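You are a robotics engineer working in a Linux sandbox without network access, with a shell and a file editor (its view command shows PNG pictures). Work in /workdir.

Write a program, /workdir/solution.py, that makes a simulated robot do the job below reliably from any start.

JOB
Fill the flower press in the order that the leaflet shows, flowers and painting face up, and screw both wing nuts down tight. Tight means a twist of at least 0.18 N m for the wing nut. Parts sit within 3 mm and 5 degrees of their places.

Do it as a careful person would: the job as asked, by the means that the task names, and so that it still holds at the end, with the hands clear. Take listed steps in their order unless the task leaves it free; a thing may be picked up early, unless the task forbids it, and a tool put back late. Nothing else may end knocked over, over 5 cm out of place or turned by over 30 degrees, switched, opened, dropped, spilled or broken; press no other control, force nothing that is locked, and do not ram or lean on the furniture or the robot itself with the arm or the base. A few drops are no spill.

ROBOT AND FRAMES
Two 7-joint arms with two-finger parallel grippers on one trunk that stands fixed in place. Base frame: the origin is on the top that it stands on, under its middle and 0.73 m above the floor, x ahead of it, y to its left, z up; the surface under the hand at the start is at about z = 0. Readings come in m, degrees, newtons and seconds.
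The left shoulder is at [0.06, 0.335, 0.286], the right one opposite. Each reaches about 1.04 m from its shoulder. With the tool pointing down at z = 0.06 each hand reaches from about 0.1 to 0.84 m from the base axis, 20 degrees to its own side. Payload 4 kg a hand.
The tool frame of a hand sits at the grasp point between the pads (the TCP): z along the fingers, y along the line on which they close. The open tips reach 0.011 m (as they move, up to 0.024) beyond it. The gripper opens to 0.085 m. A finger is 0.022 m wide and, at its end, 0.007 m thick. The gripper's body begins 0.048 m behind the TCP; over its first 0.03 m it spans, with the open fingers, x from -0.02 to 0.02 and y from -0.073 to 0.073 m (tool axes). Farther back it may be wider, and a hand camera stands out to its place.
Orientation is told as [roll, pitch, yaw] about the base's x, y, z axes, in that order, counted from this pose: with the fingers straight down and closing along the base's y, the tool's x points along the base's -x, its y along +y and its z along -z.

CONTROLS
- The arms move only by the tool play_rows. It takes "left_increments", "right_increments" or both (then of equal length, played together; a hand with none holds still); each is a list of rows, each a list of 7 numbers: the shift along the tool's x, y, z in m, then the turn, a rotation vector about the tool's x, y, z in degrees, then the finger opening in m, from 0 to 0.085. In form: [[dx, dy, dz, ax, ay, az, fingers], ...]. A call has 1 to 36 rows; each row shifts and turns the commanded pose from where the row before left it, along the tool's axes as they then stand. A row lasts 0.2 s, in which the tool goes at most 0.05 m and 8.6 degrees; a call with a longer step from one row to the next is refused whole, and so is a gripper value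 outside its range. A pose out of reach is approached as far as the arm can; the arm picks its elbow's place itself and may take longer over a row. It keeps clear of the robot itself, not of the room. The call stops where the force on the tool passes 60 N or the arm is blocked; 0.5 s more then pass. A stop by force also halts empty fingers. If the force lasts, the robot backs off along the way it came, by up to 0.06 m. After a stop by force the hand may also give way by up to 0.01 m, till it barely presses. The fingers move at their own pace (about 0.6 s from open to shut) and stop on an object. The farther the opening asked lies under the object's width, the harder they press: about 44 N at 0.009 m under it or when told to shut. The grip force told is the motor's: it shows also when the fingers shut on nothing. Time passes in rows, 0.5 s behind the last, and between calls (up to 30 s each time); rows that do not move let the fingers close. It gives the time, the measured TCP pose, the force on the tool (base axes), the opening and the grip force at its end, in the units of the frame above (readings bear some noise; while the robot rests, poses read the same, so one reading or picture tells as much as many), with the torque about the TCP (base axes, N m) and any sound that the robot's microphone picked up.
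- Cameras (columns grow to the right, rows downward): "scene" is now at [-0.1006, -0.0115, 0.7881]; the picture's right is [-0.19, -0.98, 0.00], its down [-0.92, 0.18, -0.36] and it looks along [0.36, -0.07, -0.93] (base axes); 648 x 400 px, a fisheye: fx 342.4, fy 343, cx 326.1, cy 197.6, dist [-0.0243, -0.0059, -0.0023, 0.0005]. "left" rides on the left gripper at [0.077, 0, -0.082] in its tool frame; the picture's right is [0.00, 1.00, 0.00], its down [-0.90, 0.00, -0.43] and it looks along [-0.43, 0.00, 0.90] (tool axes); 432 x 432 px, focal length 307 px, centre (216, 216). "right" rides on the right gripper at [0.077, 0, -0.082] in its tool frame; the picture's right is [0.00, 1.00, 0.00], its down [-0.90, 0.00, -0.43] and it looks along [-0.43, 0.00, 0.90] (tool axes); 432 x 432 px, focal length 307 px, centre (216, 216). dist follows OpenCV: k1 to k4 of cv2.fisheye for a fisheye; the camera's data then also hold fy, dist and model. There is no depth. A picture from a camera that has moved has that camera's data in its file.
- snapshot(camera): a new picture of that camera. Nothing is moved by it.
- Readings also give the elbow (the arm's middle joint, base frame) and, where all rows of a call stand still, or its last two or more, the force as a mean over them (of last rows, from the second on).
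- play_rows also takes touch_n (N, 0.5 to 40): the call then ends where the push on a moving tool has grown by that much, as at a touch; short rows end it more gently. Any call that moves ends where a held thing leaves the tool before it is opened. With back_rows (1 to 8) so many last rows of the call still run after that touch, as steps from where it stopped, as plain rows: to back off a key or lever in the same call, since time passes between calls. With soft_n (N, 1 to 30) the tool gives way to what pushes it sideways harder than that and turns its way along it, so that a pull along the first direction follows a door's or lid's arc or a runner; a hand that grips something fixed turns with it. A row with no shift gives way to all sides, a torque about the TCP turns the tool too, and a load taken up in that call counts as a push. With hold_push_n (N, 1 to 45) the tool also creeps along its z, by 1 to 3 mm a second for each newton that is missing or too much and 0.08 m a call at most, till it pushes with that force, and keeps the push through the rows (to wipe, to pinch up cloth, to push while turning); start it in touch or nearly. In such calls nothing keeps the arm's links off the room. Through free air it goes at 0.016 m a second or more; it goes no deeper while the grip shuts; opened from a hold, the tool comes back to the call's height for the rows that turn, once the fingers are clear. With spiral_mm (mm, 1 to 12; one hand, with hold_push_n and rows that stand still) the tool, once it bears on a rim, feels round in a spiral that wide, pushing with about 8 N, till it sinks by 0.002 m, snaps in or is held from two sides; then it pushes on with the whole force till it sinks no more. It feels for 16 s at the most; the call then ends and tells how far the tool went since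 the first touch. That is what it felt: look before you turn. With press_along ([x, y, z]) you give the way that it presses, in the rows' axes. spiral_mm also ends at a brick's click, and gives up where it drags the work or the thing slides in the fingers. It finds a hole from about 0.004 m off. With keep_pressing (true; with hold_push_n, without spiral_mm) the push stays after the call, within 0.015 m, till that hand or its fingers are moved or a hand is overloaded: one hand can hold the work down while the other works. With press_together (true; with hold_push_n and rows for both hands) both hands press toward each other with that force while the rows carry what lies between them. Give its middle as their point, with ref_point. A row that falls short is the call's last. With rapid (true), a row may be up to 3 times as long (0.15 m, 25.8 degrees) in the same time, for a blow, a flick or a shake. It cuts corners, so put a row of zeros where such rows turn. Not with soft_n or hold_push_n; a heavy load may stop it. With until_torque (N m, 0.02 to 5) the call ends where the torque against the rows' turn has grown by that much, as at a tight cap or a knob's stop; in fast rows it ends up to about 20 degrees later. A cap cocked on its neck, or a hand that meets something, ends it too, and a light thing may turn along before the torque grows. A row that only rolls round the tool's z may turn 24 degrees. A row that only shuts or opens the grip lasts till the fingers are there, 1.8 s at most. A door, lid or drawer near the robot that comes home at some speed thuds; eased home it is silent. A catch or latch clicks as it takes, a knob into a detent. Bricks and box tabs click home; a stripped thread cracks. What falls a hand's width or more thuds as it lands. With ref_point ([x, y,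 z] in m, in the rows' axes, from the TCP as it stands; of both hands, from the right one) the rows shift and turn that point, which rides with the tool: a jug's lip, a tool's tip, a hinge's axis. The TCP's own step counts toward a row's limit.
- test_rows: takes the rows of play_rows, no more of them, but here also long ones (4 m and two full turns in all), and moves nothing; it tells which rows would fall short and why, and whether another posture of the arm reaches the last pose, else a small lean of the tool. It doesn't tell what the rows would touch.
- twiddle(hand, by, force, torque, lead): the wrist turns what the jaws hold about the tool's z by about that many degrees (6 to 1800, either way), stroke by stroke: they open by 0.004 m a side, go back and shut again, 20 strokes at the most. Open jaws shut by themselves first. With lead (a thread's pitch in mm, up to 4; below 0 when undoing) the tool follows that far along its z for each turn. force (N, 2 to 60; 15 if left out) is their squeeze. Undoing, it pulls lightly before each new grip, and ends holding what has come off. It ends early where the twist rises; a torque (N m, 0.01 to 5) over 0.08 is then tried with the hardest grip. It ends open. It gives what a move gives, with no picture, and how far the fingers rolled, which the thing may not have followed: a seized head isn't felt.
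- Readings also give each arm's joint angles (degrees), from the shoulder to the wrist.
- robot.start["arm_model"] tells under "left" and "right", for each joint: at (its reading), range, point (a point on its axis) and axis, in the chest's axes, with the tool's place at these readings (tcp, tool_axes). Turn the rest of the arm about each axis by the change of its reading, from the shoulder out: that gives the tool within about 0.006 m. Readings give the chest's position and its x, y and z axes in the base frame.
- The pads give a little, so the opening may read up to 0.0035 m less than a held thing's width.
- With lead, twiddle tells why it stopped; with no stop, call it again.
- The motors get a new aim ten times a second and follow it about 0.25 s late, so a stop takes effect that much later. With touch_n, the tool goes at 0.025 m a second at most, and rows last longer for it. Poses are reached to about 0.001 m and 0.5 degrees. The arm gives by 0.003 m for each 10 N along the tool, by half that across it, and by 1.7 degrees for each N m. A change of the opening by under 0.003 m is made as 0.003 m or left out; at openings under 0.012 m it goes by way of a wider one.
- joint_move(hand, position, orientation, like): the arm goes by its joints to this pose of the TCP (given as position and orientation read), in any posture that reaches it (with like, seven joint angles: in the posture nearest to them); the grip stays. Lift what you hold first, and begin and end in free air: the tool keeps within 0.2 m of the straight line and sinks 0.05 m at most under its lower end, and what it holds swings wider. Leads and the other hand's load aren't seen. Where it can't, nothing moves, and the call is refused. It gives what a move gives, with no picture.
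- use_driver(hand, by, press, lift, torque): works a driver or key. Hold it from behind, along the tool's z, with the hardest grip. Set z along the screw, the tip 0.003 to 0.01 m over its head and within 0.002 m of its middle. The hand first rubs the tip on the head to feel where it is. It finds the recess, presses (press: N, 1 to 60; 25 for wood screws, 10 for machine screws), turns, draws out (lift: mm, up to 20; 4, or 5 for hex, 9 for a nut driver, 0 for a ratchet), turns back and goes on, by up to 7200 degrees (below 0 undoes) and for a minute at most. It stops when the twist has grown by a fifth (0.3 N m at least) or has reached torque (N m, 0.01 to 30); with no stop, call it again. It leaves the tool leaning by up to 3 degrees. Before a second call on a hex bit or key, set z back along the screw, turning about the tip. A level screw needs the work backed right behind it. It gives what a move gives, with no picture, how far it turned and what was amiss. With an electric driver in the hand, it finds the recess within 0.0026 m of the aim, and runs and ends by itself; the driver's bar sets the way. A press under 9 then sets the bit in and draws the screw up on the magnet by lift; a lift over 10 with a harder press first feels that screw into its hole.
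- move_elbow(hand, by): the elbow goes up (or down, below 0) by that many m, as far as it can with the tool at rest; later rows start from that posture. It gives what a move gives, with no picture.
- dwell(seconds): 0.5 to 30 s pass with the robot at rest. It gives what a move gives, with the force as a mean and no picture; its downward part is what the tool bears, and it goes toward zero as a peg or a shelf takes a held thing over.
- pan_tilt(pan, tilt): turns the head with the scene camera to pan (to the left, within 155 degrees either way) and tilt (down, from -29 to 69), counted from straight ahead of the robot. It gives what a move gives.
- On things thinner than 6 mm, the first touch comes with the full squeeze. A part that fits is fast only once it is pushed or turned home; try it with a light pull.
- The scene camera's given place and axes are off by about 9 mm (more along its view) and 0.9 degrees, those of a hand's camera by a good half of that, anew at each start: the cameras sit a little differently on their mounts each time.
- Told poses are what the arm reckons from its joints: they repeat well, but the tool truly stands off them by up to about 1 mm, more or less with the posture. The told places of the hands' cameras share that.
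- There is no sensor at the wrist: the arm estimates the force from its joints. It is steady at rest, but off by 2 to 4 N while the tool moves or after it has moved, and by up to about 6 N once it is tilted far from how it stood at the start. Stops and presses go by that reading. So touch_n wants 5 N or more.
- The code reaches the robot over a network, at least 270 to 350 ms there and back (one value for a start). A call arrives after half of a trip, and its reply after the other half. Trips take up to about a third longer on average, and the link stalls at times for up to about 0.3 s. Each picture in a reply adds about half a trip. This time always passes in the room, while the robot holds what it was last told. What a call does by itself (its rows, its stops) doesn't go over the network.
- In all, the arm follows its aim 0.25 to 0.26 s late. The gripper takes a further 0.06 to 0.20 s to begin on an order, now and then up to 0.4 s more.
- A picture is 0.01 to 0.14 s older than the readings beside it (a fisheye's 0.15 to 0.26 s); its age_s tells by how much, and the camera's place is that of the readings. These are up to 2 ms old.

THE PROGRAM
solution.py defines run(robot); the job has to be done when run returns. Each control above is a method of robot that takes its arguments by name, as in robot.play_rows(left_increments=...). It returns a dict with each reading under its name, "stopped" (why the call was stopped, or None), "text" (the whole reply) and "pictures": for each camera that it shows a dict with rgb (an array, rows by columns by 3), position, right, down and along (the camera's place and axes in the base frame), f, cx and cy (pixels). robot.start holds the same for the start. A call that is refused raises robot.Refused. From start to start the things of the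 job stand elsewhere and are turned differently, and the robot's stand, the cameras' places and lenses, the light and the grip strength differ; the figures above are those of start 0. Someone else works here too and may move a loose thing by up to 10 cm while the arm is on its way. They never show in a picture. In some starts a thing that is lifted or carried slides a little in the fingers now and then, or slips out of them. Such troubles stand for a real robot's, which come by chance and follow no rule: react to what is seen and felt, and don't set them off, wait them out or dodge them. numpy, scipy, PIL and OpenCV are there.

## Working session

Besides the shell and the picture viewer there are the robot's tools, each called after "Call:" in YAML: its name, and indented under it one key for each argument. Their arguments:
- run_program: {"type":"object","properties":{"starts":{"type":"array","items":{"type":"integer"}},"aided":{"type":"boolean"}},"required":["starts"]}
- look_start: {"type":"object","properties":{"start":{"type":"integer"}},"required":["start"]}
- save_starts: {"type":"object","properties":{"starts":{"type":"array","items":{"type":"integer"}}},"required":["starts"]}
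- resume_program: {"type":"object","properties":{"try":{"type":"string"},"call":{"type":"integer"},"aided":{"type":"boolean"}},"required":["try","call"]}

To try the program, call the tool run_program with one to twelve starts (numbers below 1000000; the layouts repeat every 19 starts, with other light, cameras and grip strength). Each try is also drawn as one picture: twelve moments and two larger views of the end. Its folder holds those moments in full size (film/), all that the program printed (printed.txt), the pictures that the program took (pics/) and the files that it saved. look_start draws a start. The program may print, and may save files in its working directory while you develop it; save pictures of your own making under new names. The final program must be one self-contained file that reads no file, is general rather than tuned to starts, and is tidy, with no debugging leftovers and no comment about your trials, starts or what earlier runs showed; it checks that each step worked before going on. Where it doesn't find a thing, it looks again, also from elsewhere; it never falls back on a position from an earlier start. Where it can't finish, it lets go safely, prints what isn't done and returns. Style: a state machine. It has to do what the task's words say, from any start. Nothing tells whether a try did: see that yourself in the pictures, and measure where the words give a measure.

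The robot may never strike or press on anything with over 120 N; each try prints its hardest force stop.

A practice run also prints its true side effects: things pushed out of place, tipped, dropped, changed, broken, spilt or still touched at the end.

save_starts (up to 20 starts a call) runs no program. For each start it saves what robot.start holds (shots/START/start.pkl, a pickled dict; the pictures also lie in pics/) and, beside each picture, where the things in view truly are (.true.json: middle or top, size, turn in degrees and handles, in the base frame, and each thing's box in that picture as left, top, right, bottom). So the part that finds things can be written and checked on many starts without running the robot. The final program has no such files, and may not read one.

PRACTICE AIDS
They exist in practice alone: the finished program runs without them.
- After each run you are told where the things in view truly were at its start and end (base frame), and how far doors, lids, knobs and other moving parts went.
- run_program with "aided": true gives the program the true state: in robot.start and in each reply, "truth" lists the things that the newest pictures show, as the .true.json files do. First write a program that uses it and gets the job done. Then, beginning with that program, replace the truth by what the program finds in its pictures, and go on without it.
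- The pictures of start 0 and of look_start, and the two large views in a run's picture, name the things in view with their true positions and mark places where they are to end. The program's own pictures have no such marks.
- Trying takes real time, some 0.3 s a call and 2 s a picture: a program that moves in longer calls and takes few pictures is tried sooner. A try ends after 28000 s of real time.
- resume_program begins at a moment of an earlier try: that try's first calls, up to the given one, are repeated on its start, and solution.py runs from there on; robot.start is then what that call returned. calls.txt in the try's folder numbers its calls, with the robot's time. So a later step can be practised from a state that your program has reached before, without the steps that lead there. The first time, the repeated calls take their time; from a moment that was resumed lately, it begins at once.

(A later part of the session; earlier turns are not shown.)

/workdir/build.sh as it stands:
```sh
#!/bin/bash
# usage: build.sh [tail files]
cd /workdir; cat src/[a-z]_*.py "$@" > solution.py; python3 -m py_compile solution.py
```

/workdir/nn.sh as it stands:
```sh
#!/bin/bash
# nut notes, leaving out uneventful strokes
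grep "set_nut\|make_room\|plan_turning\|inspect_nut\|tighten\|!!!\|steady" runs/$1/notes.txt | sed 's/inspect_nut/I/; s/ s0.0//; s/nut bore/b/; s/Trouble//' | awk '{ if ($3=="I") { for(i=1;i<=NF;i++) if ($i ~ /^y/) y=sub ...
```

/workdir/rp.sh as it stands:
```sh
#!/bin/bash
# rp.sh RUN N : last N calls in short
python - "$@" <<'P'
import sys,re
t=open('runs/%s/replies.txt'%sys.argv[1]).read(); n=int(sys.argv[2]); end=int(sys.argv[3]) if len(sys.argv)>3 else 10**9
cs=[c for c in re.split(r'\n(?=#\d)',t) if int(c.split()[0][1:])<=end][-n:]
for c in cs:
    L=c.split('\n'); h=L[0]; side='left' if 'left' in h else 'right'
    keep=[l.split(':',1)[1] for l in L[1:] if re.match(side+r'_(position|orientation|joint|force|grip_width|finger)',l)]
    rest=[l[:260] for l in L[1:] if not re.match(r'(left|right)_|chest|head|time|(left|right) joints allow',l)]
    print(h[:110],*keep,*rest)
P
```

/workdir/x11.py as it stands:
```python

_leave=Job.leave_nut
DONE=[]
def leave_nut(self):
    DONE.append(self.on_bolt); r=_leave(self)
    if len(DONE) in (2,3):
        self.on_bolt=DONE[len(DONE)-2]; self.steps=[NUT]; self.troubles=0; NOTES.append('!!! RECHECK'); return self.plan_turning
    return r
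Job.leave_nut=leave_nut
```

```bash
cd /workdir; cat src/c_find.py src/c_calib.py src/c_leaflet.py
```

```text
# ---------------------------------------------------------------- finding parts

WORK_AREA = ((0.02, 0.62), (-0.82, 0.92))
CELL, FINE_CELL = 0.0025, 0.0007
ALL_FLOORS = (0.0, 0.011, 0.02, 0.032, 0.044, 0.055, 0.067)


def patch_scores(layers, size):
    """How well a patch of this size stands out on all four sides, at each cell.

    The layers are likeness, likeness weighted by brightness, and being in view.
    """
    length, width = (2 * int(round(side / CELL / 2 - 0.7)) + 1 for side in size[:2])
    mean = lambda window: cv2.blur(layers, window, borderType=cv2.BORDER_CONSTANT)
    inside = mean((length, width))
    in_view = np.maximum(inside[..., 2], 1e-3)
    level = np.maximum(inside[..., 1], 1e-3) / in_view
    contrasts = []
    for strip, away, axis in ((mean((length, 2)), width // 2 + 3, 0), (mean((2, width)), length // 2 + 3, 1)):
        for outside in (np.roll(strip, -away, axis), np.roll(strip, away - 1, axis)):
            contrast = 1 - outside[..., 1] / np.maximum(outside[..., 2], 1e-3) / level
            contrasts.append(np.where(outside[..., 2] > 0.3, contrast, 0.3))
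    contrast = (np.min(contrasts, 0) + np.mean(contrasts, 0)) / 2
    return inside[..., 0] / np.sqrt(in_view) * contrast * (in_view > 0.55)


def candidates(view, kind, height, blinds=(), least=0.25):
    """Level poses at which a patch of this kind's tint and size stands out, best first."""
    points = grid(*(np.arange(*span, CELL) for span in WORK_AREA), height)
    seen = view.sees(points, blinds)
    colours = view.colours(points)
    member = likeness(colours, kind.tint) * seen
    rows, columns = np.nonzero(cv2.blur(member, (9, 9)) > 0.5)
    if not len(rows):
        return []
    layers = np.dstack([member, member * np.exp(2 * colours[..., 2]), seen]).astype(np.float32)
    middle = np.array([columns.min() + columns.max(), rows.min() + rows.max()]) / 2
    side = int(np.hypot(np.ptp(columns), np.ptp(rows))) + 50
    found = []
    for yaw in range(0, 180, 5):
        axes = turn(yaw)[:2, :2]
        to_grid = np.c_[axes, middle - axes @ [side / 2, side / 2]]
        score = patch_scores(cv2.warpAffine(layers, to_grid, (side, side),
                                            flags=cv2.INTER_LINEAR | cv2.WARP_INVERSE_MAP), kind.size)
        for row, column in np.argwhere((score > least) & (score == cv2.dilate(score, np.ones((15, 15))))):
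            x, y = points[0, 0, :2] + CELL * (to_grid @ [column, row, 1])
            found.append((score[row, column], x, y, yaw))
    best = []
    for _, x, y, yaw in sorted(found, reverse=True):
        if not any(slab(other, kind.size, 0.012).covers((x, y)) for other in best):
            best.append(shift(x, y, height) @ turn(yaw))
    return best


def painted_share(view, frame, kind, xs, ys, blinds=()):
    """The share of a patch of the face that lacks the kind's tint; nan where it is out of view."""
    points = apply(frame, grid(np.linspace(*xs, 24), np.linspace(*ys, 12)))
    seen = view.sees(points, blinds)
    if seen.mean() < 0.4:
        return np.nan
    return 1 - likeness(view.colours(points), kind.tint, 0.15)[seen].mean()


def head_first(view, frame, kind):
    """The frame with x towards the head of the picture on the face, or None if none shows."""
    ways = (frame, frame @ turn(180))
    shares = [painted_share(view, way, kind, *kind.mark) for way in ways]
    return ways[int(np.argmax(shares))] if abs(shares[0] - shares[1]) > 0.12 else None


def along_wings(view, frame):
    """A nut's frame with y along its wings, and how clearly their crests stand out."""
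    yaws = np.arange(-90, 90, 3)
    crest = np.array([[aside, side * r, z] for aside in (0, -0.003, 0.003)
                      for r, z in WING_CREST for side in (-1, 1)])
    on, *beside = np.split(view.colours(np.array([apply(frame @ turn(yaw), crest) for yaw in yaws])), 3, axis=1)
    contrast = np.min([np.tanh(np.linalg.norm((on - off) * [3, 3, 1.5], axis=2)) for off in beside], 0)
    steel = likeness(on, STEEL, 0.17) - sum(likeness(off, STEEL, 0.17) for off in beside) / 4
    score = (contrast + steel).mean(1) / 2
    score = sum(weight * np.roll(score, by) for by, weight in enumerate((1, 2, 3, 2, 1), -2)) / 9
    return frame @ turn(yaws[score.argmax()]), score.max()


def has_edges(kind, fit):
    """Whether the edges of this kind of part were found where the fit has them."""
    if kind in RINGS:
        return fit.shows("rim", 8, 0.6) and fit.shows("bore", 12, 0.6)
    details = {BASE: ("bolt+", "bolt-"), BLOCK: ("end+", "end-")}.get(kind, ("hole+", "hole-"))
    shown = [fit.shows(label, 6, 0.45) for label in details if fit.support(label)[0] >= 6]
    return (fit.shows("", 50, 0.7) and fit.shows("side", 25, 0.6) and fit.shows("end", 6, 0.6)
            and any(shown) and (all(shown) or kind is BASE))


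def shows_held(kind, fit):
    """Whether enough of a part in the fingers was found to tell how it sits."""
    if kind in RINGS:
        return fit.shows("", 24, 0.55) and fit.shows("rim", 6, 0.4)
    return fit.shows("", 40, 0.65) and (fit.shows("hole", 12, 0.6) or fit.shows("end", 6, 0.6))


def shows_press(fit):
    return fit.shows("", 50, 0.65) and sum(fit.shows(label, 15) for label in ("side", "bolt+", "bolt-")) > 1


def has_colours(kind, view, frame, blinds=()):
    """Whether the face at this frame has this kind's tint, and as much paint as it should."""
    if kind in RINGS:
        face = circle_edge((0, 0, 0), (kind.bore + kind.size[0] / 2) / 2, FACE_EDGE, "").point
        red, blue, light = np.median(view.colours(apply(frame, face)[None])[0], 0)
        grey, mirrors_the_hand = 0.06 < red < 0.45 and -0.14 < blue < 0.3, light < -0.55
        return grey or mirrors_the_hand or not has_fallen(kind, frame)
    length, width = 0.45 * kind.size[0], 0.42 * kind.size[1]
    painted = painted_share(view, frame, kind, (-length, length), (-width, width), blinds)
    return (0.08 < painted < 0.55) if kind is TOP else painted < (0.25 if kind is PAD else 0.5)


def usual_floor(kind):
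    """The height of what a loose part of this kind is laid out on."""
    return PEG_HEIGHT if kind in RINGS else REST_HEIGHT if kind in SHEETS else 0.0


def has_fallen(kind, part):
    return abs(part[2, 3] - kind.size[2] - usual_floor(kind)) > 0.004 or slope(part) > 3


def measure_part(views, kind, guess, blinds=()):
    """The fit of a loose part that lies near guess, level if that fits, or None."""
    attempts, reaches = (play(0.01, 0.004, 0.3, 5), play(0.015, 0.015, 10, 6)), (9, 6, 3.5, 2.5, 2)
    if kind in RINGS:
        height = 0.006 if has_fallen(kind, guess) else 0.0004
        attempts, reaches = (play(0.003, height, 0.3, 0.3), play(0.003, 0.006, 10, 0.3)), (5, 3, 2, 2)
    for slack in attempts:
        fit = fit_outline(views, part_model(kind), guess, slack, reaches, blinds)
        if (has_edges(kind, fit) and has_colours(kind, views[0], fit.frame, blinds)
                and -0.008 < fit.frame[2, 3] - kind.size[2] < 0.075):
            if kind is NUT:
                fit.frame, clearness = along_wings(views[0], fit.frame)
                return fit if clearness > 0.45 else None
            return fit
    return None


def triangulate(views, kind, frame, blinds=()):
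    """The fit of a part that the first view shows at this frame, though at no sure height, or None."""
    eye, fits = views[0].eye, []
    for height in np.arange(0, 0.072, 0.005) + kind.size[2]:
        place = eye + (frame[:3, 3] - eye) * (height - eye[2]) / (frame[2, 3] - eye[2])
        fit = measure_part(views, kind, pose(frame[:3, :3], place), blinds)
        fits += [fit] if fit else []
    return max(fits, key=lambda fit: fit.support()[1], default=None)


def lies_on_press(view, kind, place, press):
    """Whether a layer or washer is seen at its place on the press."""
    if kind is WASHER:
        model, edge = part_model(kind), "rim"
    else:
        model, edge = lambda eye: Outline.join(slab_outline(kind, eye)), "side"
    fit = fit_outline([view], model, place, play(0.001, 0.0004, 0.15, 0.7), (4, 2.5, 2), bolt_boxes(press))
    return (fit.shows(edge, 12, 0.5) and apart(fit.frame, place) < 0.004
            and (kind is WASHER or has_colours(kind, view, fit.frame)))


def measure_board(views, guesses):
    """The level frame of the top board on the press, near one of these guesses, or None."""
    fits = [fit_outline([view], board_outline, guess, play(0.005, 0.001, 0.3, 3))
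            for view in views for guess in guesses]
    fits = [fit for fit in fits if fit.shows("side", 15, 0.7) and fit.shows("", 30, 0.7)]
    return levelled(max(fits, key=lambda fit: np.prod(fit.support())).frame) if fits else None


def measure_nut(views, guess):
    """The x, y of a nut that sits on a bolt near guess, or None. Opposite views cancel each other's error."""
    places = []
    for view in views:
        fits = [fit_outline([view], part_model(NUT), guess, play(0.003, 0.0002, 0.3, 0.3), (6, 4, 2.5, 2),
                            start=guess @ shift(x, y)) for x, y in itertools.product((-0.003, 0, 0.003), repeat=2)]
        fit = max(fits, key=lambda fit: fit.support()[1])
        if fit.shows("rim", 10, 0.6) and fit.shows("bore", 10, 0.6):
            places.append(fit.frame[:2, 3])
    return np.mean(places, 0) if places else None


def measure_bolt(views, foot, stack):
    """The frame of the foot of a bare bolt that stands near this one, or None."""
    def model(eye):
        face = circle_edge((0, 0, BOLT_LENGTH), BOLT_RADIUS - BOLT_CHAMFER, FACE_EDGE, "face")
        return Outline.join([face, *bolt_outline(0, stack + 0.006, eye)[:3]])

    fits = [fit_outline(views, model, foot, play(0.002, 0.0015, 0.05, 0.05), (2.5, 2, 2), start=foot @ shift(x, y))
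            for x, y in itertools.product(np.linspace(-0.003, 0.003, 7), (-0.001, 0, 0.001))]
    fit = max(fits, key=lambda fit: fit.support("face")[1] + fit.support()[1])
    return fit.frame if fit.shows("", 25, 0.5) else None


def ring_candidates(view, kind, height, blinds=()):
    """Level poses at which the picture has edges like this kind of ring's two circles, best first."""
    rays = unit((grid((0, view.image.shape[1]), (0, view.image.shape[0]))[..., :2].reshape(4, 2) - view.centre)
                / view.focal @ view.camera[:3, :2].T + view.camera[:3, 2])
    corners = view.eye[:2] + rays[:, :2] * ((height - view.eye[2]) / np.minimum(rays[:, 2:], -0.6))
    points = grid(*(np.arange(low, high, FINE_CELL) for low, high in zip(corners.min(0), corners.max(0))), height)
    colours = cv2.GaussianBlur(view.colours(points) * np.float32([2, 2, 1]), (0, 0), 0.7)
    along_y, along_x = np.gradient(colours, axis=(0, 1))
    strength = (along_x ** 2 + along_y ** 2).sum(-1) + 0.03 ** 2
    seen = view.sees(points, blinds)
    edges = (along_x ** 2 - along_y ** 2, 2 * along_x * along_y)
    offsets = grid(*[np.arange(-20, 21) * FINE_CELL] * 2)
    radii, angles = np.linalg.norm(offsets, axis=-1), 2 * np.arctan2(offsets[..., 1], offsets[..., 0])
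    circles = [np.exp(-((radii - radius) / FINE_CELL) ** 2) for radius in (kind.bore, kind.size[0] / 2)]
    weights = 0.3 * circles[0] / circles[0].sum() + 0.7 * circles[1] / circles[1].sum()
    score = sum(cv2.filter2D(edge.sum(-1) / strength * seen, -1, weights * wave(angles))
                for edge, wave in zip(edges, (np.cos, np.sin)))
    peaks = (score > 0.42) & (score == cv2.dilate(score, np.ones((15, 15))))
    return [shift(*point) for point in points[peaks][np.argsort(-score[peaks])[:4]]]


def spot_parts(view, kind, blinds=(), floors=None):
    """Fits of the loose parts of this kind in the view, on floors of these heights or the usual one."""
    if kind in RINGS and not floors:
        guesses = [at_height(levelled(block.frame @ shift(x)), PEG_HEIGHT + kind.size[2])
                   for block in spot_parts(view, BLOCK, blinds) for x in (-PEG_X, PEG_X)]
    else:
        search = ring_candidates if kind in RINGS else candidates
        guesses = [guess for floor in floors or [usual_floor(kind)]
                   for guess in search(view, kind, floor + kind.size[2], blinds)]
    fits = []
    for guess in guesses:
        fit = None if any(apart(guess, other.frame) < 0.012 for other in fits) else measure_part(
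            [view], kind, guess, blinds)
        if fit and all(apart(fit.frame, other.frame) > 0.02 for other in fits):
            fits.append(fit)
    return fits


def spot_press(view, top, stack, bare, blinds=()):
    """The base's frame under a stack of this height with this kind of part on top, or None."""
    for guess in candidates(view, top, BASE.size[2] + stack, blinds):
        if top is TOP:
            board = measure_board([view], [guess])
            if board is not None:
                return raised(board, -stack)
        else:
            fit = fit_outline([view], press_model(stack, bare), raised(guess, -stack), play(0.01, 0.002, 0.3, 5))
            if shows_press(fit):
                return fit.frame
    return None


def likely_places(view, kind, blinds=()):
    """Rough poses of this kind of part in a picture from afar, the likeliest first."""
    places = candidates(view, kind, usual_floor(kind) + kind.size[2], blinds, least=0.3 if kind in BLOTTERS else 0.5)
    if kind in (TOP, BASE, PAD):
        painted = lambda place: painted_share(view, place, kind, (-0.04, 0.04), (-0.018, 0.018)) > 0.1
        places = [place for place in places if painted(place) == (kind is TOP)]
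    return places[:4]

# ---------------------------------------------------------------- calibrating a hand camera

MOUNT_SLACK = np.r_[[0.005] * 3, np.radians([0.8] * 3), 0.003]


def adjust_mount(mount, frames, sightings):
    """The camera mount at which all sightings of some level sheets agree.

    A sighting is (index into frames, Match, which of its points count).
    Gives the mount, the sheets' frames and the median miss in pixels.
    """
    def placed(values):
        return [nudged(frame, [x, y, z, 0, 0, yaw])
                for frame, (x, y, z, yaw) in zip(frames, values[7:].reshape(-1, 4))]

    def misses(values):
        sheets, parts = placed(values), []
        for index, match, counted in sightings:
            match.view.remount(values[:7])
            parts.append(match.misses(sheets[index])[counted])
        return np.concatenate(parts)

    slack = np.r_[MOUNT_SLACK, np.tile([0.02, 0.02, 0.0002, 0.1], len(frames))]
    values = np.r_[mount, np.zeros(4 * len(frames))]
    for scale in (4.0, 1.0, 0.35):
        def residuals(values):
            miss = misses(values) / scale
            return np.r_[0.3 * np.sign(miss) * np.sqrt(np.log1p(miss ** 2)), values / slack]
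        values = least_squares(residuals, values, x_scale=slack, max_nfev=10).x
    return values[:7], placed(values), np.median(np.abs(misses(values)))


def calibrate(views, blinds):
    """Finds a hand camera's mount from views of the sheets that lie on their rest.

    Gives the mount and the sheets as (kind, frame), or None if the views don't agree.
    """
    kinds, frames, seen = [], [], []
    for view, kind in itertools.product(views, SHEETS):
        for fit in spot_parts(view, kind, blinds, [REST_HEIGHT]):
            if abs(fit.frame[2, 3] - kind.size[2] - REST_HEIGHT) > 0.014:
                continue
            known = [i for i, frame in enumerate(frames) if kinds[i] is kind and apart(frame, fit.frame) < 0.035]
            if not known:
                kinds.append(kind)
                frames.append(levelled(fit.frame))
            index = known[0] if known else len(frames) - 1
            seen.append((index, view, same_way(levelled(fit.frame), frames[index])))
    if len({view for _, view, _ in seen}) < 4 or len(seen) < 8:
        return None
    mount = np.zeros(7)
    for _ in range(2):
        fits = [(index, fit_outline([view], part_model(kinds[index]), guess, play(0.003, 0.003, 0.4, 1),
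                                    (4, 2.5, 2), blinds)) for index, view, guess in seen]
        sightings = [(index, match, fit.hits(match)) for index, fit in fits for match in fit.matches
                     if fit.shows("", share=0.8)]
        if len(sightings) < 8:
            return None
        resting = [at_height(frame, REST_HEIGHT + kind.size[2]) for kind, frame in zip(kinds, frames)]
        mount, frames, miss = adjust_mount(mount, resting, sightings)
        for view in views:
            view.remount(mount)
        seen = [(index, view, frames[index]) for index, view, _ in seen]
    return (mount, list(zip(kinds, frames))) if miss < 0.4 else None


# ---------------------------------------------------------------- the leaflet

PAPER = (0.27, 0.04)
LEAFLET_WIDTH, LEAFLET_LENGTH, LEAFLET_SLOPE = 0.42, 0.304, 60.5


def find_leaflet(view):
    """The frame of the leaflet's face, or None: in the middle of its foot, x up the page."""
    points = grid(np.arange(0.35, 0.68, 0.003), np.arange(-0.7, 0.7, 0.003))
    paper = (likeness(view.colours(points), PAPER) > 0.5) & view.sees(points)
    feet = []
    for contour in cv2.findContours(paper.astype(np.uint8), cv2.RETR_EXTERNAL, cv2.CHAIN_APPROX_SIMPLE)[0]:
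        columns, rows = cv2.approxPolyDP(cv2.convexHull(contour), 3, True)[:, 0].T
        corners = points[rows, columns]
        for first, second in zip(corners, np.roll(corners, 1, 0)):
            along, middle = (second - first) * np.sign(second[1] - first[1]), (first + second) / 2
            if abs(np.linalg.norm(along) - LEAFLET_WIDTH) < 0.035 and middle[0] < 0.65:
                yaw = np.degrees(np.arctan2(-along[0], along[1]))
                feet.append(shift(*middle) @ turn(yaw, -LEAFLET_SLOPE))
    feet = [foot for foot in feet if abs(heading(foot)) < 35]
    if not feet:
        return None
    foot = min(feet, key=lambda frame: abs(frame[1, 3]))
    corners = grid([0, LEAFLET_LENGTH], [-LEAFLET_WIDTH / 2, LEAFLET_WIDTH / 2]).reshape(4, 3)[[0, 1, 3, 2]]
    outline = Outline.join([line_edge(first, second, 0.006, first + second - 2 * corners.mean(0), RIM_EDGE, "rim")
                            for first, second in zip(corners, np.roll(corners, 1, 0))])
    fit = fit_outline([view], lambda eye: outline, foot, play(0.006, 0.002, 1.5, 1.5), (4, 3, 2))
    return fit.frame


def read_order(view, leaflet):
    """The layers in the leaflet's order, or None where its panels can't be made out.

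    Panel 1 shows the base; each later one shows the next layer hovering over the press.
    """
    layers = [*BLOTTERS, PAD, PAD, PAD, PAD]
    shares = np.zeros((len(layers), len(layers)))
    for step in range(len(layers)):
        row, column = divmod(step + 1, 5)
        middle = leaflet @ shift(0.234 - 0.085 * row, 0.163 - 0.0815 * column) @ turn(-10)
        points = apply(middle, grid(np.linspace(-0.009, 0.009, 10), np.linspace(-0.028, 0.028, 24)))
        colours = view.colours(points)
        shares[step] = [likeness(colours, kind.tint).mean() for kind in layers]
    steps, chosen = linear_sum_assignment(-shares)
    if shares[steps, chosen].min() < 0.15:
        return None
    return [layers[index] for index in chosen] + [TOP]
```

```bash
cd /workdir; ./build.sh dev.py x11.py && python -c "import solution"
```

```text
(no output)
```

Call:
run_program:
  starts: [10,1,16,2]

```text
start 10: the program ran to its end; ended at 1089 s after 618 calls; force stops 0; side effects: press base is still touched; press top is still touched; press nut1 is still touched; picture: runs/042_start10/film.png
truly, at the start (base frame, m): flower press base middle [0.178, 0.185, 0.034], turned 152.0 degrees; daisy blotter middle [0.239, 0.457, 0.018], turned -15.0 degrees; corrugated pad middle [0.252, 0.044, 0.018], turned -24.0 degrees; fern blotter middle [0.281, 0.611, 0.018], turned -15.0 degrees; corrugated pad middle [0.219, -0.029, 0.018], turned -24.0 degrees; pansy blotter middle [0.218, 0.38, 0.018], turned -15.0 degrees; corrugated pad middle [0.186, -0.102, 0.018], turned -24.0 degrees; poppy blotter middle [0.26, 0.534, 0.018], turned -15.0 degrees; corrugated pad middle [0.154, -0.175, 0.018], turned -24.0 degrees; painted top board middle [0.393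, 0.232, 0.006], turned 22.0 degrees; steel washer middle [0.412, 0.457, 0.022], turned 92.0 degrees; steel washer middle [0.387, 0.022, 0.022], turned 77.0 degrees; wing nut middle [0.41, 0.517, 0.03], turned 92.0 degrees; wing nut middle [0.373, -0.036, 0.03], turned 77.0 degrees; peg block middle [0.38, -0.007, 0.013], turned -103.0 degrees; drying rest middle [0.203, -0.065, 0.008], turned -114.0 degrees
truly, at the end (base frame, m): flower press base middle [0.199, 0.17, 0.034], turned 143.0 degrees; fern blotter middle [0.198, 0.17, 0.024], turned -37.0 degrees; corrugated pad middle [0.198, 0.17, 0.021], turned 143.0 degrees; pansy blotter middle [0.199, 0.169, 0.031], turned -37.0 degrees; corrugated pad middle [0.199, 0.17, 0.028], turned -37.0 degrees; corrugated pad middle [0.199, 0.169, 0.035], turned 143.0 degrees; painted top board middle [0.2, 0.17, 0.049], turned -36.0 degrees; steel washer middle [0.149, 0.207, 0.055], turned -96.0 degrees; wing nut middle [0.149, 0.207, 0.065], turned -170.0 degrees; peg block middle [0.38, -0.007, 0.013], turned -103.0 degrees; drying rest middle [0.203, -0.065, 0.008], turned -114.0 degrees; drying rest middle [0.25, 0.496, 0.008], turned -105.0 degrees; leaflet middle [0.612, 0.232, 0.133], turned -91.0 degrees
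carry: the poppy blotter can't be made out in the fingers
carry: the poppy blotter can't be made out in the fingers
carry: the poppy blotter can't be made out in the fingers

start 1: the program ran to its end; ended at 585 s after 342 calls; force stops 0; side effects: none; picture: runs/042_start1/film.png
truly, at the start (base frame, m): flower press base middle [0.209, 0.277, 0.034], turned -157.0 degrees; daisy blotter middle [0.259, 0.472, 0.018], turned 15.0 degrees; corrugated pad middle [0.241, 0.071, 0.018], turned -18.0 degrees; fern blotter middle [0.219, 0.627, 0.018], turned 15.0 degrees; corrugated pad middle [0.216, -0.005, 0.018], turned -18.0 degrees; pansy blotter middle [0.279, 0.395, 0.018], turned 15.0 degrees; corrugated pad middle [0.192, -0.081, 0.018], turned -18.0 degrees; poppy blotter middle [0.239, 0.55, 0.018], turned 15.0 degrees; corrugated pad middle [0.168, -0.157, 0.018], turned -18.0 degrees; painted top board middle [0.425, 0.205, 0.006], turned 98.0 degrees; steel washer middle [0.451, 0.398, 0.022], turned 88.0 degrees; steel washer middle [0.44, -0.032, 0.022], turned 67.0 degrees; wing nut middle [0.454, 0.458, 0.03], turned 88.0 degrees; wing nut middle [0.417, -0.088, 0.03], turned 67.0 degrees; peg block middle [0.428, -0.06, 0.013], turned -113.0 degrees; drying rest middle [0.204, -0.043, 0.008], turned -108.0 degrees
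truly, at the end (base frame, m): flower press base middle [0.21, 0.277, 0.034], turned -157.0 degrees; daisy blotter middle [0.211, 0.277, 0.017], turned 23.0 degrees; corrugated pad middle [0.211, 0.278, 0.034], turned 23.0 degrees; fern blotter middle [0.209, 0.278, 0.024], turned 23.0 degrees; corrugated pad middle [0.21, 0.278, 0.028], turned 23.0 degrees; pansy blotter middle [0.21, 0.278, 0.031], turned 23.0 degrees; corrugated pad middle [0.21, 0.278, 0.021], turned 23.0 degrees; poppy blotter middle [0.209, 0.278, 0.038], turned 23.0 degrees; corrugated pad middle [0.211, 0.278, 0.041], turned -157.0 degrees; painted top board middle [0.21, 0.277, 0.049], turned 23.0 degrees; steel washer middle [0.451, 0.398, 0.022], turned 88.0 degrees; picture card middle [0.348, -0.6, 0.055], turned -90.0 degrees; picture card middle [0.398, -0.6, 0.055], turned -90.0 degrees; picture card middle [0.348, -0.52, 0.055], turned -90.0 degrees; picture card middle [0.398, -0.52, 0.055], turned -90.0 degrees; card rack middle [0.373, -0.56, 0.015], turned -90.0 degrees
carry_ring: the bolt can't be looked at
carry_ring: the bolt can't be looked at
carry_ring: the bolt can't be looked at
carry_ring: the bolt can't be looked at
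carry_ring: the bolt can't be looked at
carry_ring: the bolt can't be looked at
carry_ring: the bolt can't be looked at
Not done: washer, washer, wing nut, wing nut

start 16: the program ran to its end; ended at 1177 s after 621 calls; force stops 0; side effects: none; picture: runs/042_start16/film.png
truly, at the start (base frame, m): flower press base middle [0.211, 0.244, 0.034], turned -157.0 degrees; daisy blotter middle [0.234, 0.438, 0.018], turned 3.0 degrees; corrugated pad middle [0.145, -0.016, 0.018], turned 25.0 degrees; fern blotter middle [0.224, 0.597, 0.018], turned 3.0 degrees; corrugated pad middle [0.179, -0.089, 0.018], turned 25.0 degrees; pansy blotter middle [0.238, 0.358, 0.018], turned 3.0 degrees; corrugated pad middle [0.213, -0.161, 0.018], turned 25.0 degrees; poppy blotter middle [0.229, 0.518, 0.018], turned 3.0 degrees; corrugated pad middle [0.247, -0.234, 0.018], turned 25.0 degrees; painted top board middle [0.401, 0.162, 0.006], turned 104.0 degrees; steel washer middle [0.4, 0.405, 0.022], turned 52.0 degrees; steel washer middle [0.467, 0.007, 0.022], turned 68.0 degrees; wing nut middle [0.437, 0.452, 0.03], turned 52.0 degrees; wing nut middle [0.445, -0.048, 0.03], turned 68.0 degrees; peg block middle [0.456, -0.02, 0.013], turned -112.0 degrees; peg block middle [0.418, 0.428, 0.013], turned -128.0 degrees
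truly, at the end (base frame, m): flower press base middle [0.244, 0.261, 0.034], turned -167.0 degrees; painted top board middle [0.243, 0.261, 0.049], turned 14.0 degrees; steel washer middle [0.304, 0.275, 0.056], turned 23.0 degrees; wing nut middle [0.304, 0.275, 0.071], turned 34.0 degrees; picture card middle [0.348, -0.65, 0.055], turned -90.0 degrees; picture card middle [0.348, -0.57, 0.055], turned -90.0 degrees; peg block middle [0.418, 0.428, 0.013], turned -128.0 degrees; picture card middle [0.398, -0.65, 0.055], turned -90.0 degrees; picture card middle [0.398, -0.57, 0.055], turned -90.0 degrees; drying rest middle [0.231, 0.478, 0.008], turned -87.0 degrees; card rack middle [0.373, -0.61, 0.015], turned -90.0 degrees; spindle knob middle [0.263, -0.59, 0.012], turned 90.0 degrees; zoetrope foot middle [0.313, -0.8, 0.041], turned -90.0 degrees; rim ring middle [0.363, -0.425, 0.007], turned -90.0 degrees; leaflet middle [0.637, 0.228, 0.133], turned -90.0 degrees; peg block middle [0.456, -0.02, 0.013], turned -112.0 degrees
inspect_nut: the press isn't where it was

start 2: the program ran to its end; ended at 1276 s after 691 calls; force stops 0; side effects: press nut0 is still touched; picture: runs/042_start2/film.png
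truly, at the start (base frame, m): flower press base middle [0.313, 0.17, 0.034], turned -27.0 degrees; daisy blotter middle [0.274, 0.482, 0.018], turned -15.0 degrees; corrugated pad middle [0.217, 0.055, 0.018], turned -2.0 degrees; fern blotter middle [0.316, 0.636, 0.018], turned -15.0 degrees; corrugated pad middle [0.214, -0.025, 0.018], turned -2.0 degrees; pansy blotter middle [0.254, 0.404, 0.018], turned -15.0 degrees; corrugated pad middle [0.212, -0.105, 0.018], turned -2.0 degrees; poppy blotter middle [0.295, 0.559, 0.018], turned -15.0 degrees; corrugated pad middle [0.209, -0.185, 0.018], turned -2.0 degrees; painted top board middle [0.464, 0.263, 0.006], turned 81.0 degrees; steel washer middle [0.429, 0.43, 0.022], turned 99.0 degrees; steel washer middle [0.483, 0.075, 0.022], turned 74.0 degrees; wing nut middle [0.42, 0.489, 0.03], turned 99.0 degrees; wing nut middle [0.466, 0.017, 0.03], turned 74.0 degrees; peg block middle [0.425, 0.46, 0.013], turned -81.0 degrees; drying rest middle [0.285, 0.52, 0.008], turned -105.0 degrees
truly, at the end (base frame, m): flower press base middle [0.314, 0.169, 0.034], turned -32.0 degrees; daisy blotter middle [0.313, 0.169, 0.017], turned -32.0 degrees; fern blotter middle [0.314, 0.168, 0.024], turned -32.0 degrees; corrugated pad middle [0.313, 0.169, 0.028], turned -32.0 degrees; pansy blotter middle [0.313, 0.17, 0.031], turned -32.0 degrees; corrugated pad middle [0.313, 0.169, 0.021], turned -31.0 degrees; painted top board middle [0.313, 0.17, 0.049], turned -31.0 degrees; steel washer middle [0.366, 0.136, 0.056], turned 43.0 degrees; wing nut middle [0.366, 0.136, 0.068], turned -95.0 degrees; peg block middle [0.473, 0.046, 0.013], turned -106.0 degrees; leaflet middle [0.629, 0.175, 0.133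], turned -88.0 degrees; drying rest middle [0.213, -0.065, 0.008], turned -92.0 degrees; drying rest middle [0.285, 0.52, 0.008], turned -105.0 degrees
carry: the part has slipped out of the fingers
```

```bash
cd /workdir; for r in 042_start10 042_start16 042_start2; do echo == $r; ./nn.sh $r 150; tail -3 runs/$r/notes.txt | cut -c1-150; done; echo; tail -12 runs/042_start1/notes.txt | cut -c1-160
```

```text
== 042_start10
!!! carry: ("the poppy blotter can't be made out in the fingers")
!!! carry: ("the poppy blotter can't be made out in the fingers")
!!! carry: ("the poppy blotter can't be made out in the fingers")
661 c411 set_nut [123:124] dz -1.3 hold [ 3.2 -0.  13.7] y-179.9 s7.1 bore24/0.71 rim26/0.96
666 c414 make_room [124:124] [203.8 172.   16.3] y-27.4
677 c418 plan_turning [124:124] right span 195 j7 -45
684 c421 I [124:126] [203.9 171.9  16. ] y-27.4 gap 6.5
695 c426 steady_press [126:126] [  0.25   0.09   0.06 100.   -20.    25.  ]
720 c438 I [126:128] [203.7 172.2  16. ] y-27.5 gap 6.3
1041 c591 I [150:152] [199.  170.4  16. ] y-34.3 gap 0.3
1087 c617 tighten [154:154] idle 0.00 0:.00 10:-.04 20:.73 -6:.60 w0.0052
1081 c613 pinch_wings [154:154] 
1087 c617 tighten [154:154] idle 0.00 0:.00 10:-.04 20:.73 -6:.60 w0.0052
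1089 c619 end_stroke [154:154] 
== 042_start16
643 c367 set_nut [111:112] dz -0.6 hold [ 3.2  0.  13.7] y-179.9 s7.8 bore24/0.79 rim26/1.00
648 c370 make_room [112:112] [242.8 257.8  16.1] y22.7
659 c374 plan_turning [112:112] right span 195 j7 -75
666 c377 I [112:114] [243.  257.3  16. ] y22.2 gap 6.5
677 c382 steady_press [114:114] [  0.34   0.24   0.06 140.   -20.    25.  ]
702 c394 I [114:116] [242.6 257.7  16. ] y22.1 gap 6.0
1031 c547 I [138:140] [245.  257.8  16. ] y16.7 gap 0.0
1045 c555 tighten [140:140] idle 0.21 0:.17 10:.28 20:.14 20:.68 10:.86 -6:.74 w0.0051
!!! I: PressMoved("the press isn't where it was")
1055 c562 I [140:142] [245.  257.8  16. ] y16.7 gap -0.2
1106 c592 set_nut [149:150] dz -1.4 hold [-2.8  0.  13.8] y0.0 s7.6 bore24/0.58 rim26/0.96
1110 c594 make_room [150:150] [244.1 260.5  16.1] y14.1
1119 c597 plan_turning [150:150] left span 195 j7 110
1126 c600 I [150:152] [244.3 260.1  16. ] y13.8 gap 6.5
1126 c600 steady_press [152:152] NO STOP
1151 c611 I [152:154] [243.9 260.1  16. ] y13.7 gap 6.2
1165 c616 run_down [154:154] idle 0.21 0:.20 90:.28 90:.28 w0.0027
1170 c619 end_stroke [154:154] 
1177 c622 inspect_nut [154:155] [243.9 260.1  16. ] y13.7 s0.0 gap 5.7
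== 042_start2
!!! carry: Lost('the part has slipped out of the fingers')
609 c378 set_nut [111:112] dz -0.3 hold [ 3.  -0.  14.1] y-179.8 s7.1 bore24/0.75 rim26/0.92
612 c380 make_room [112:112] [313.8 169.7  15.8] y-27.5
623 c383 plan_turning [112:112] left span 195 j7 114
630 c386 I [112:114] [314.  169.3  16. ] y-27.6 gap 6.5
642 c391 steady_press [114:114] [  0.36   0.08   0.05 -80.    50.     0.  ]
665 c402 I [114:116] [314.5 169.9  16. ] y-27.3 gap 6.3
982 c550 I [138:140] [313.4 167.7  16. ] y-30.4 gap 0.3
1002 c562 tighten [140:140] idle 0.03 0:.09 10:.13 20:-.06 20:.06 20:.11 20:-.02 20:-.10 20:.52 10:.68 -6:.59 w0.0067
1051 c593 set_nut [149:150] dz -1.5 hold [-3.1  0.2 13.1] y0.1 s7.7 bore24/0.88 rim26/0.88
1055 c595 make_room [150:150] [314.2 166.8  16.3] y-31.1
1078 c602 plan_turning [150:150] right span 195 j7 -46
1085 c605 I [150:152] [313.4 168.3  16. ] y-31.0 gap 6.5
1095 c610 steady_press [152:152] [ 0.28  0.26  0.05 80.2  49.8  -0.3 ]
1118 c621 I [152:154] [313.5 168.4  16. ] y-31.0 gap 6.4
1266 c687 inspect_nut [164:166] [312.8 169.5  16. ] y-31.0 s0.0 gap 3.4
1270 c689 pinch_wings [166:166] 
1276 c692 run_down [166:166] idle -0.02 0:-.01 90:-.14 w0.0031

568 c332 go_on [91:91] 
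!!! carry_ring: Trouble("the bolt can't be looked at")
568 c333 carry_ring [91:91] [209.6 278.4  16.4] y23.0 s0.0 hold [-0.4 -0.1 12.9] y-90.0 s0.3
570 c334 recover [91:91] 
570 c334 go_on [91:91] 
!!! carry_ring: Trouble("the bolt can't be looked at")
570 c335 carry_ring [91:91] [209.6 278.4  16.4] y23.0 s0.0 hold [-0.4 -0.1 12.9] y-90.0 s0.3
572 c336 recover [91:91] 
572 c336 go_on [91:91] 
579 c340 put_back [91:91] 
579 c340 go_on [91:91] 
585 c342 finish [91:91] 
```

```bash
cd /workdir; nproc; uptime; ls -la --time-style=full-iso runs/042_start*/ | grep -v "^total" | cut -c24-120; for r in runs/042_start*; do ls -la --time-style=full-iso $r/pics | sed -n '4p;$p' | cut -c24-120; done; ls -d --time-style=full-iso -l runs/04[01]* | cut -c24-120
```

```text
2
 15:59:28 up 14:59,  0 users,  load average: 0.00, 0.00, 0.03

nt     4096 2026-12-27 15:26:52.196552079 +0000 .
nt     4096 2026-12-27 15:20:04.088570407 +0000 ..
nt     7287 1970-01-01 00:00:00.000000000 +0000 calls.txt
nt     4096 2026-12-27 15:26:52.144552082 +0000 film
nt  1433852 1970-01-01 00:00:00.000000000 +0000 film.png
nt 51145057 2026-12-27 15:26:37.936552720 +0000 log.pkl
nt     7851 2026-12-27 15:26:37.946021739 +0000 notes.txt
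nt    12288 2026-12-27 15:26:15.544673931 +0000 pics
nt      325 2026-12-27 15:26:37.860552723 +0000 printed.txt
nt   177804 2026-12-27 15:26:37.945884765 +0000 replies.txt
nt   102203 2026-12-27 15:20:04.095805572 +0000 solution.py


nt     4096 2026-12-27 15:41:07.384513674 +0000 .
nt     4096 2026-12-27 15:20:04.088570407 +0000 ..
nt    13342 1970-01-01 00:00:00.000000000 +0000 calls.txt
nt     4096 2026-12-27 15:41:07.316513677 +0000 film
nt  1437208 1970-01-01 00:00:00.000000000 +0000 film.png
nt 86582807 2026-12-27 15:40:08.468516320 +0000 log.pkl
nt    12256 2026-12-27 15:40:08.482483129 +0000 notes.txt
nt    12288 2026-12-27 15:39:39.968517599 +0000 pics
nt      174 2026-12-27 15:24:55.256557331 +0000 printed.txt
nt   371113 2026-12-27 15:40:08.482152186 +0000 replies.txt
nt   102203 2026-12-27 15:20:03.871857622 +0000 solution.py


nt     4096 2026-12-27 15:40:26.732515499 +0000 .
nt     4096 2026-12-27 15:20:04.088570407 +0000 ..
nt    13449 1970-01-01 00:00:00.000000000 +0000 calls.txt
nt     4096 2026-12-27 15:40:26.648515503 +0000 film
nt  1411552 1970-01-01 00:00:00.000000000 +0000 film.png
nt 87157664 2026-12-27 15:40:05.316516461 +0000 log.pkl
nt    12389 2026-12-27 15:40:05.327367395 +0000 notes.txt
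nt    12288 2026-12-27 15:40:03.413392975 +0000 pics
nt       42 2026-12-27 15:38:57.816519492 +0000 printed.txt
nt   375217 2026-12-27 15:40:05.326976166 +0000 replies.txt
nt   102203 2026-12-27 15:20:03.535211725 +0000 solution.py


nt     4096 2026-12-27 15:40:49.760514465 +0000 .
nt     4096 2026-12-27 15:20:04.088570407 +0000 ..
nt    15016 1970-01-01 00:00:00.000000000 +0000 calls.txt
nt     4096 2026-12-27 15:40:49.680514469 +0000 film
nt  1438553 1970-01-01 00:00:00.000000000 +0000 film.png
nt 93364792 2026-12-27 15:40:09.928516254 +0000 log.pkl
nt    13990 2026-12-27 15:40:09.943035904 +0000 notes.txt
nt    12288 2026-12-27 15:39:58.889350361 +0000 pics
nt       47 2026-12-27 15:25:19.488556243 +0000 printed.txt
nt   423405 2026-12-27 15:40:09.942747244 +0000 replies.txt
nt   102203 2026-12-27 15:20:03.989134894 +0000 solution.py
t    193 1970-01-01 00:00:00.000000000 +0000 000_left.json
t 233532 1970-01-01 00:00:00.000000000 +0000 361_right.png
t    197 1970-01-01 00:00:00.000000000 +0000 000_left.json
t 198182 1970-01-01 00:00:00.000000000 +0000 666_right.png
t    194 1970-01-01 00:00:00.000000000 +0000 000_left.json
t 209055 1970-01-01 00:00:00.000000000 +0000 675_left.png
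t    192 1970-01-01 00:00:00.000000000 +0000 000_left.json
t 228690 1970-01-01 00:00:00.000000000 +0000 745_right.png
t 4096 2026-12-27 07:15:19.177876578 +0000 runs/040_start1
t 4096 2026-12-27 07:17:03.673871885 +0000 runs/040_start10
t 4096 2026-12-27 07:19:03.313866512 +0000 runs/040_start6
t 4096 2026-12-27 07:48:55.765786015 +0000 runs/041_start0
t 4096 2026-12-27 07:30:24.545835919 +0000 runs/041_start1
t 4096 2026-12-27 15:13:18.148588637 +0000 runs/041_start10
t 4096 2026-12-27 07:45:45.213794572 +0000 runs/041_start16
t 4096 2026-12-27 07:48:44.477786522 +0000 runs/041_start3
t 4096 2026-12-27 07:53:20.817774112 +0000 runs/041_start6
```

```bash
cd /workdir; ./rp.sh 042_start1 14 325 | cut -c1-420; grep -n "washer" runs/042_start1/notes.txt | cut -c1-200
```

```text
#310 plan test_rows {'right_increments': 28} right hand would fall short: row 26, 27, 28 (row 26: the arm would meet the other arm; short by 0.006 m and 2.0 degrees; no clear posture reaches the last pose from here; it does with the tool turned by [15.0, -2.0, 2.0] degrees about the base axes)
#311 plan test_rows {'right_increments': 33} right hand would fall short: row 29 (row 29: the arm would meet the other arm; short by 0.008 m and 0.0 degrees; no clear posture reaches the last pose from here; it does with the tool turned by [15.0, -2.0, 2.0] degrees about the base axes)
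#312 plan test_rows {'right_increments': 32} right hand would fall short: row 28, 31, 32 (row 28: the arm would meet the other arm; short by 0.007 m and 0.0 degrees; no clear posture reaches the last pose from here; it does with the tool turned by [15.0, -2.0, 2.0] degrees about the base axes)
#313 plan test_rows {'right_increments': 33} every row is in reach
#314 approach play_rows {'right_increments': 8}  [0.3707, -0.0004, 0.1145]  [0.2, 0.2, 156.9]  [-0.3, 0.1, -0.9]  0.0372  0.1  [62.3, 33.6, 23.2, 101.7, -16.6, 48.2, -54.5]
#316 take play_rows {'right_increments': 7}  [0.4399, -0.0326, 0.0556]  [0.3, 0.2, 156.9]  [0.2, -0.2, -1.1]  0.0372  0.0  [51.0, 42.1, 20.1, 98.4, -19.3, 43.0, -44.5]
#317 take play_rows {'right_increments': 6, 'touch_n': 6.0}  [0.4401, -0.0324, 0.0365]  [0.2, 0.2, 156.9]  [0.5, 0.9, -1.3]  0.0372  0.0  [50.4, 44.1, 19.2, 99.0, -20.1, 40.5, -43.8]
#319 take play_rows {'right_increments': 2}  [0.4401, -0.0326, 0.0363]  [-0.2, 0.1, 156.9]  [0.5, 0.7, -1.6]  0.0229  17.4  [50.0, 43.9, 18.8, 99.3, -20.4, 40.0, -43.3]
#320 take play_rows {'right_increments': 4}  [0.44, -0.0327, 0.0445]  [-0.2, 0.1, 156.9]  [0.1, 0.5, -2.0]  0.0229  16.8  [50.2, 43.0, 19.2, 99.1, -20.0, 41.0, -43.6]
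#321 carry_ring test_rows {'right_increments': 21} right hand would fall short: row 19, 20, 21 (row 19: the arm would meet the robot's body; short by 0.058 m and 0.0 degrees; another posture of the arm reaches the last pose)
#322 recover play_rows {'right_increments': 4}  [0.44, -0.0333, 0.15]  [-0.2, 0.1, 156.9]  [0.4, 0.6, -0.5]  0.0229  17.1  [53.6, 33.4, 24.4, 93.8, -15.9, 56.0, -46.9]
#323 carry_ring test_rows {'right_increments': 21} right hand would fall short: row 19, 20, 21 (row 19: the arm would meet the robot's body; short by 0.059 m and 0.0 degrees; another posture of the arm reaches the last pose)
#324 carry_ring move_elbow {'hand': 'right', 'by': 0.1}  [0.4401, -0.0334, 0.1496]  [-0.2, 0.1, 156.9]  [-0.1, -0.3, -0.4]  0.0229  17.0  [44.8, 32.4, 10.8, 93.4, -7.1, 54.7, -54.7] right hand out of reach, approached as far as the arm can: row 1
#325 carry_ring test_rows {'right_increments': 21} right hand would fall short: row 19, 20, 21 (row 19: the arm would meet the robot's body; short by 0.059 m and 0.0 degrees; another posture of the arm reaches the last pose)
86:542 c313 plan [89:89] washer [439.9 -30.6  23.1] y66.9 s0.0 right pitch 0 cost 1.2
```

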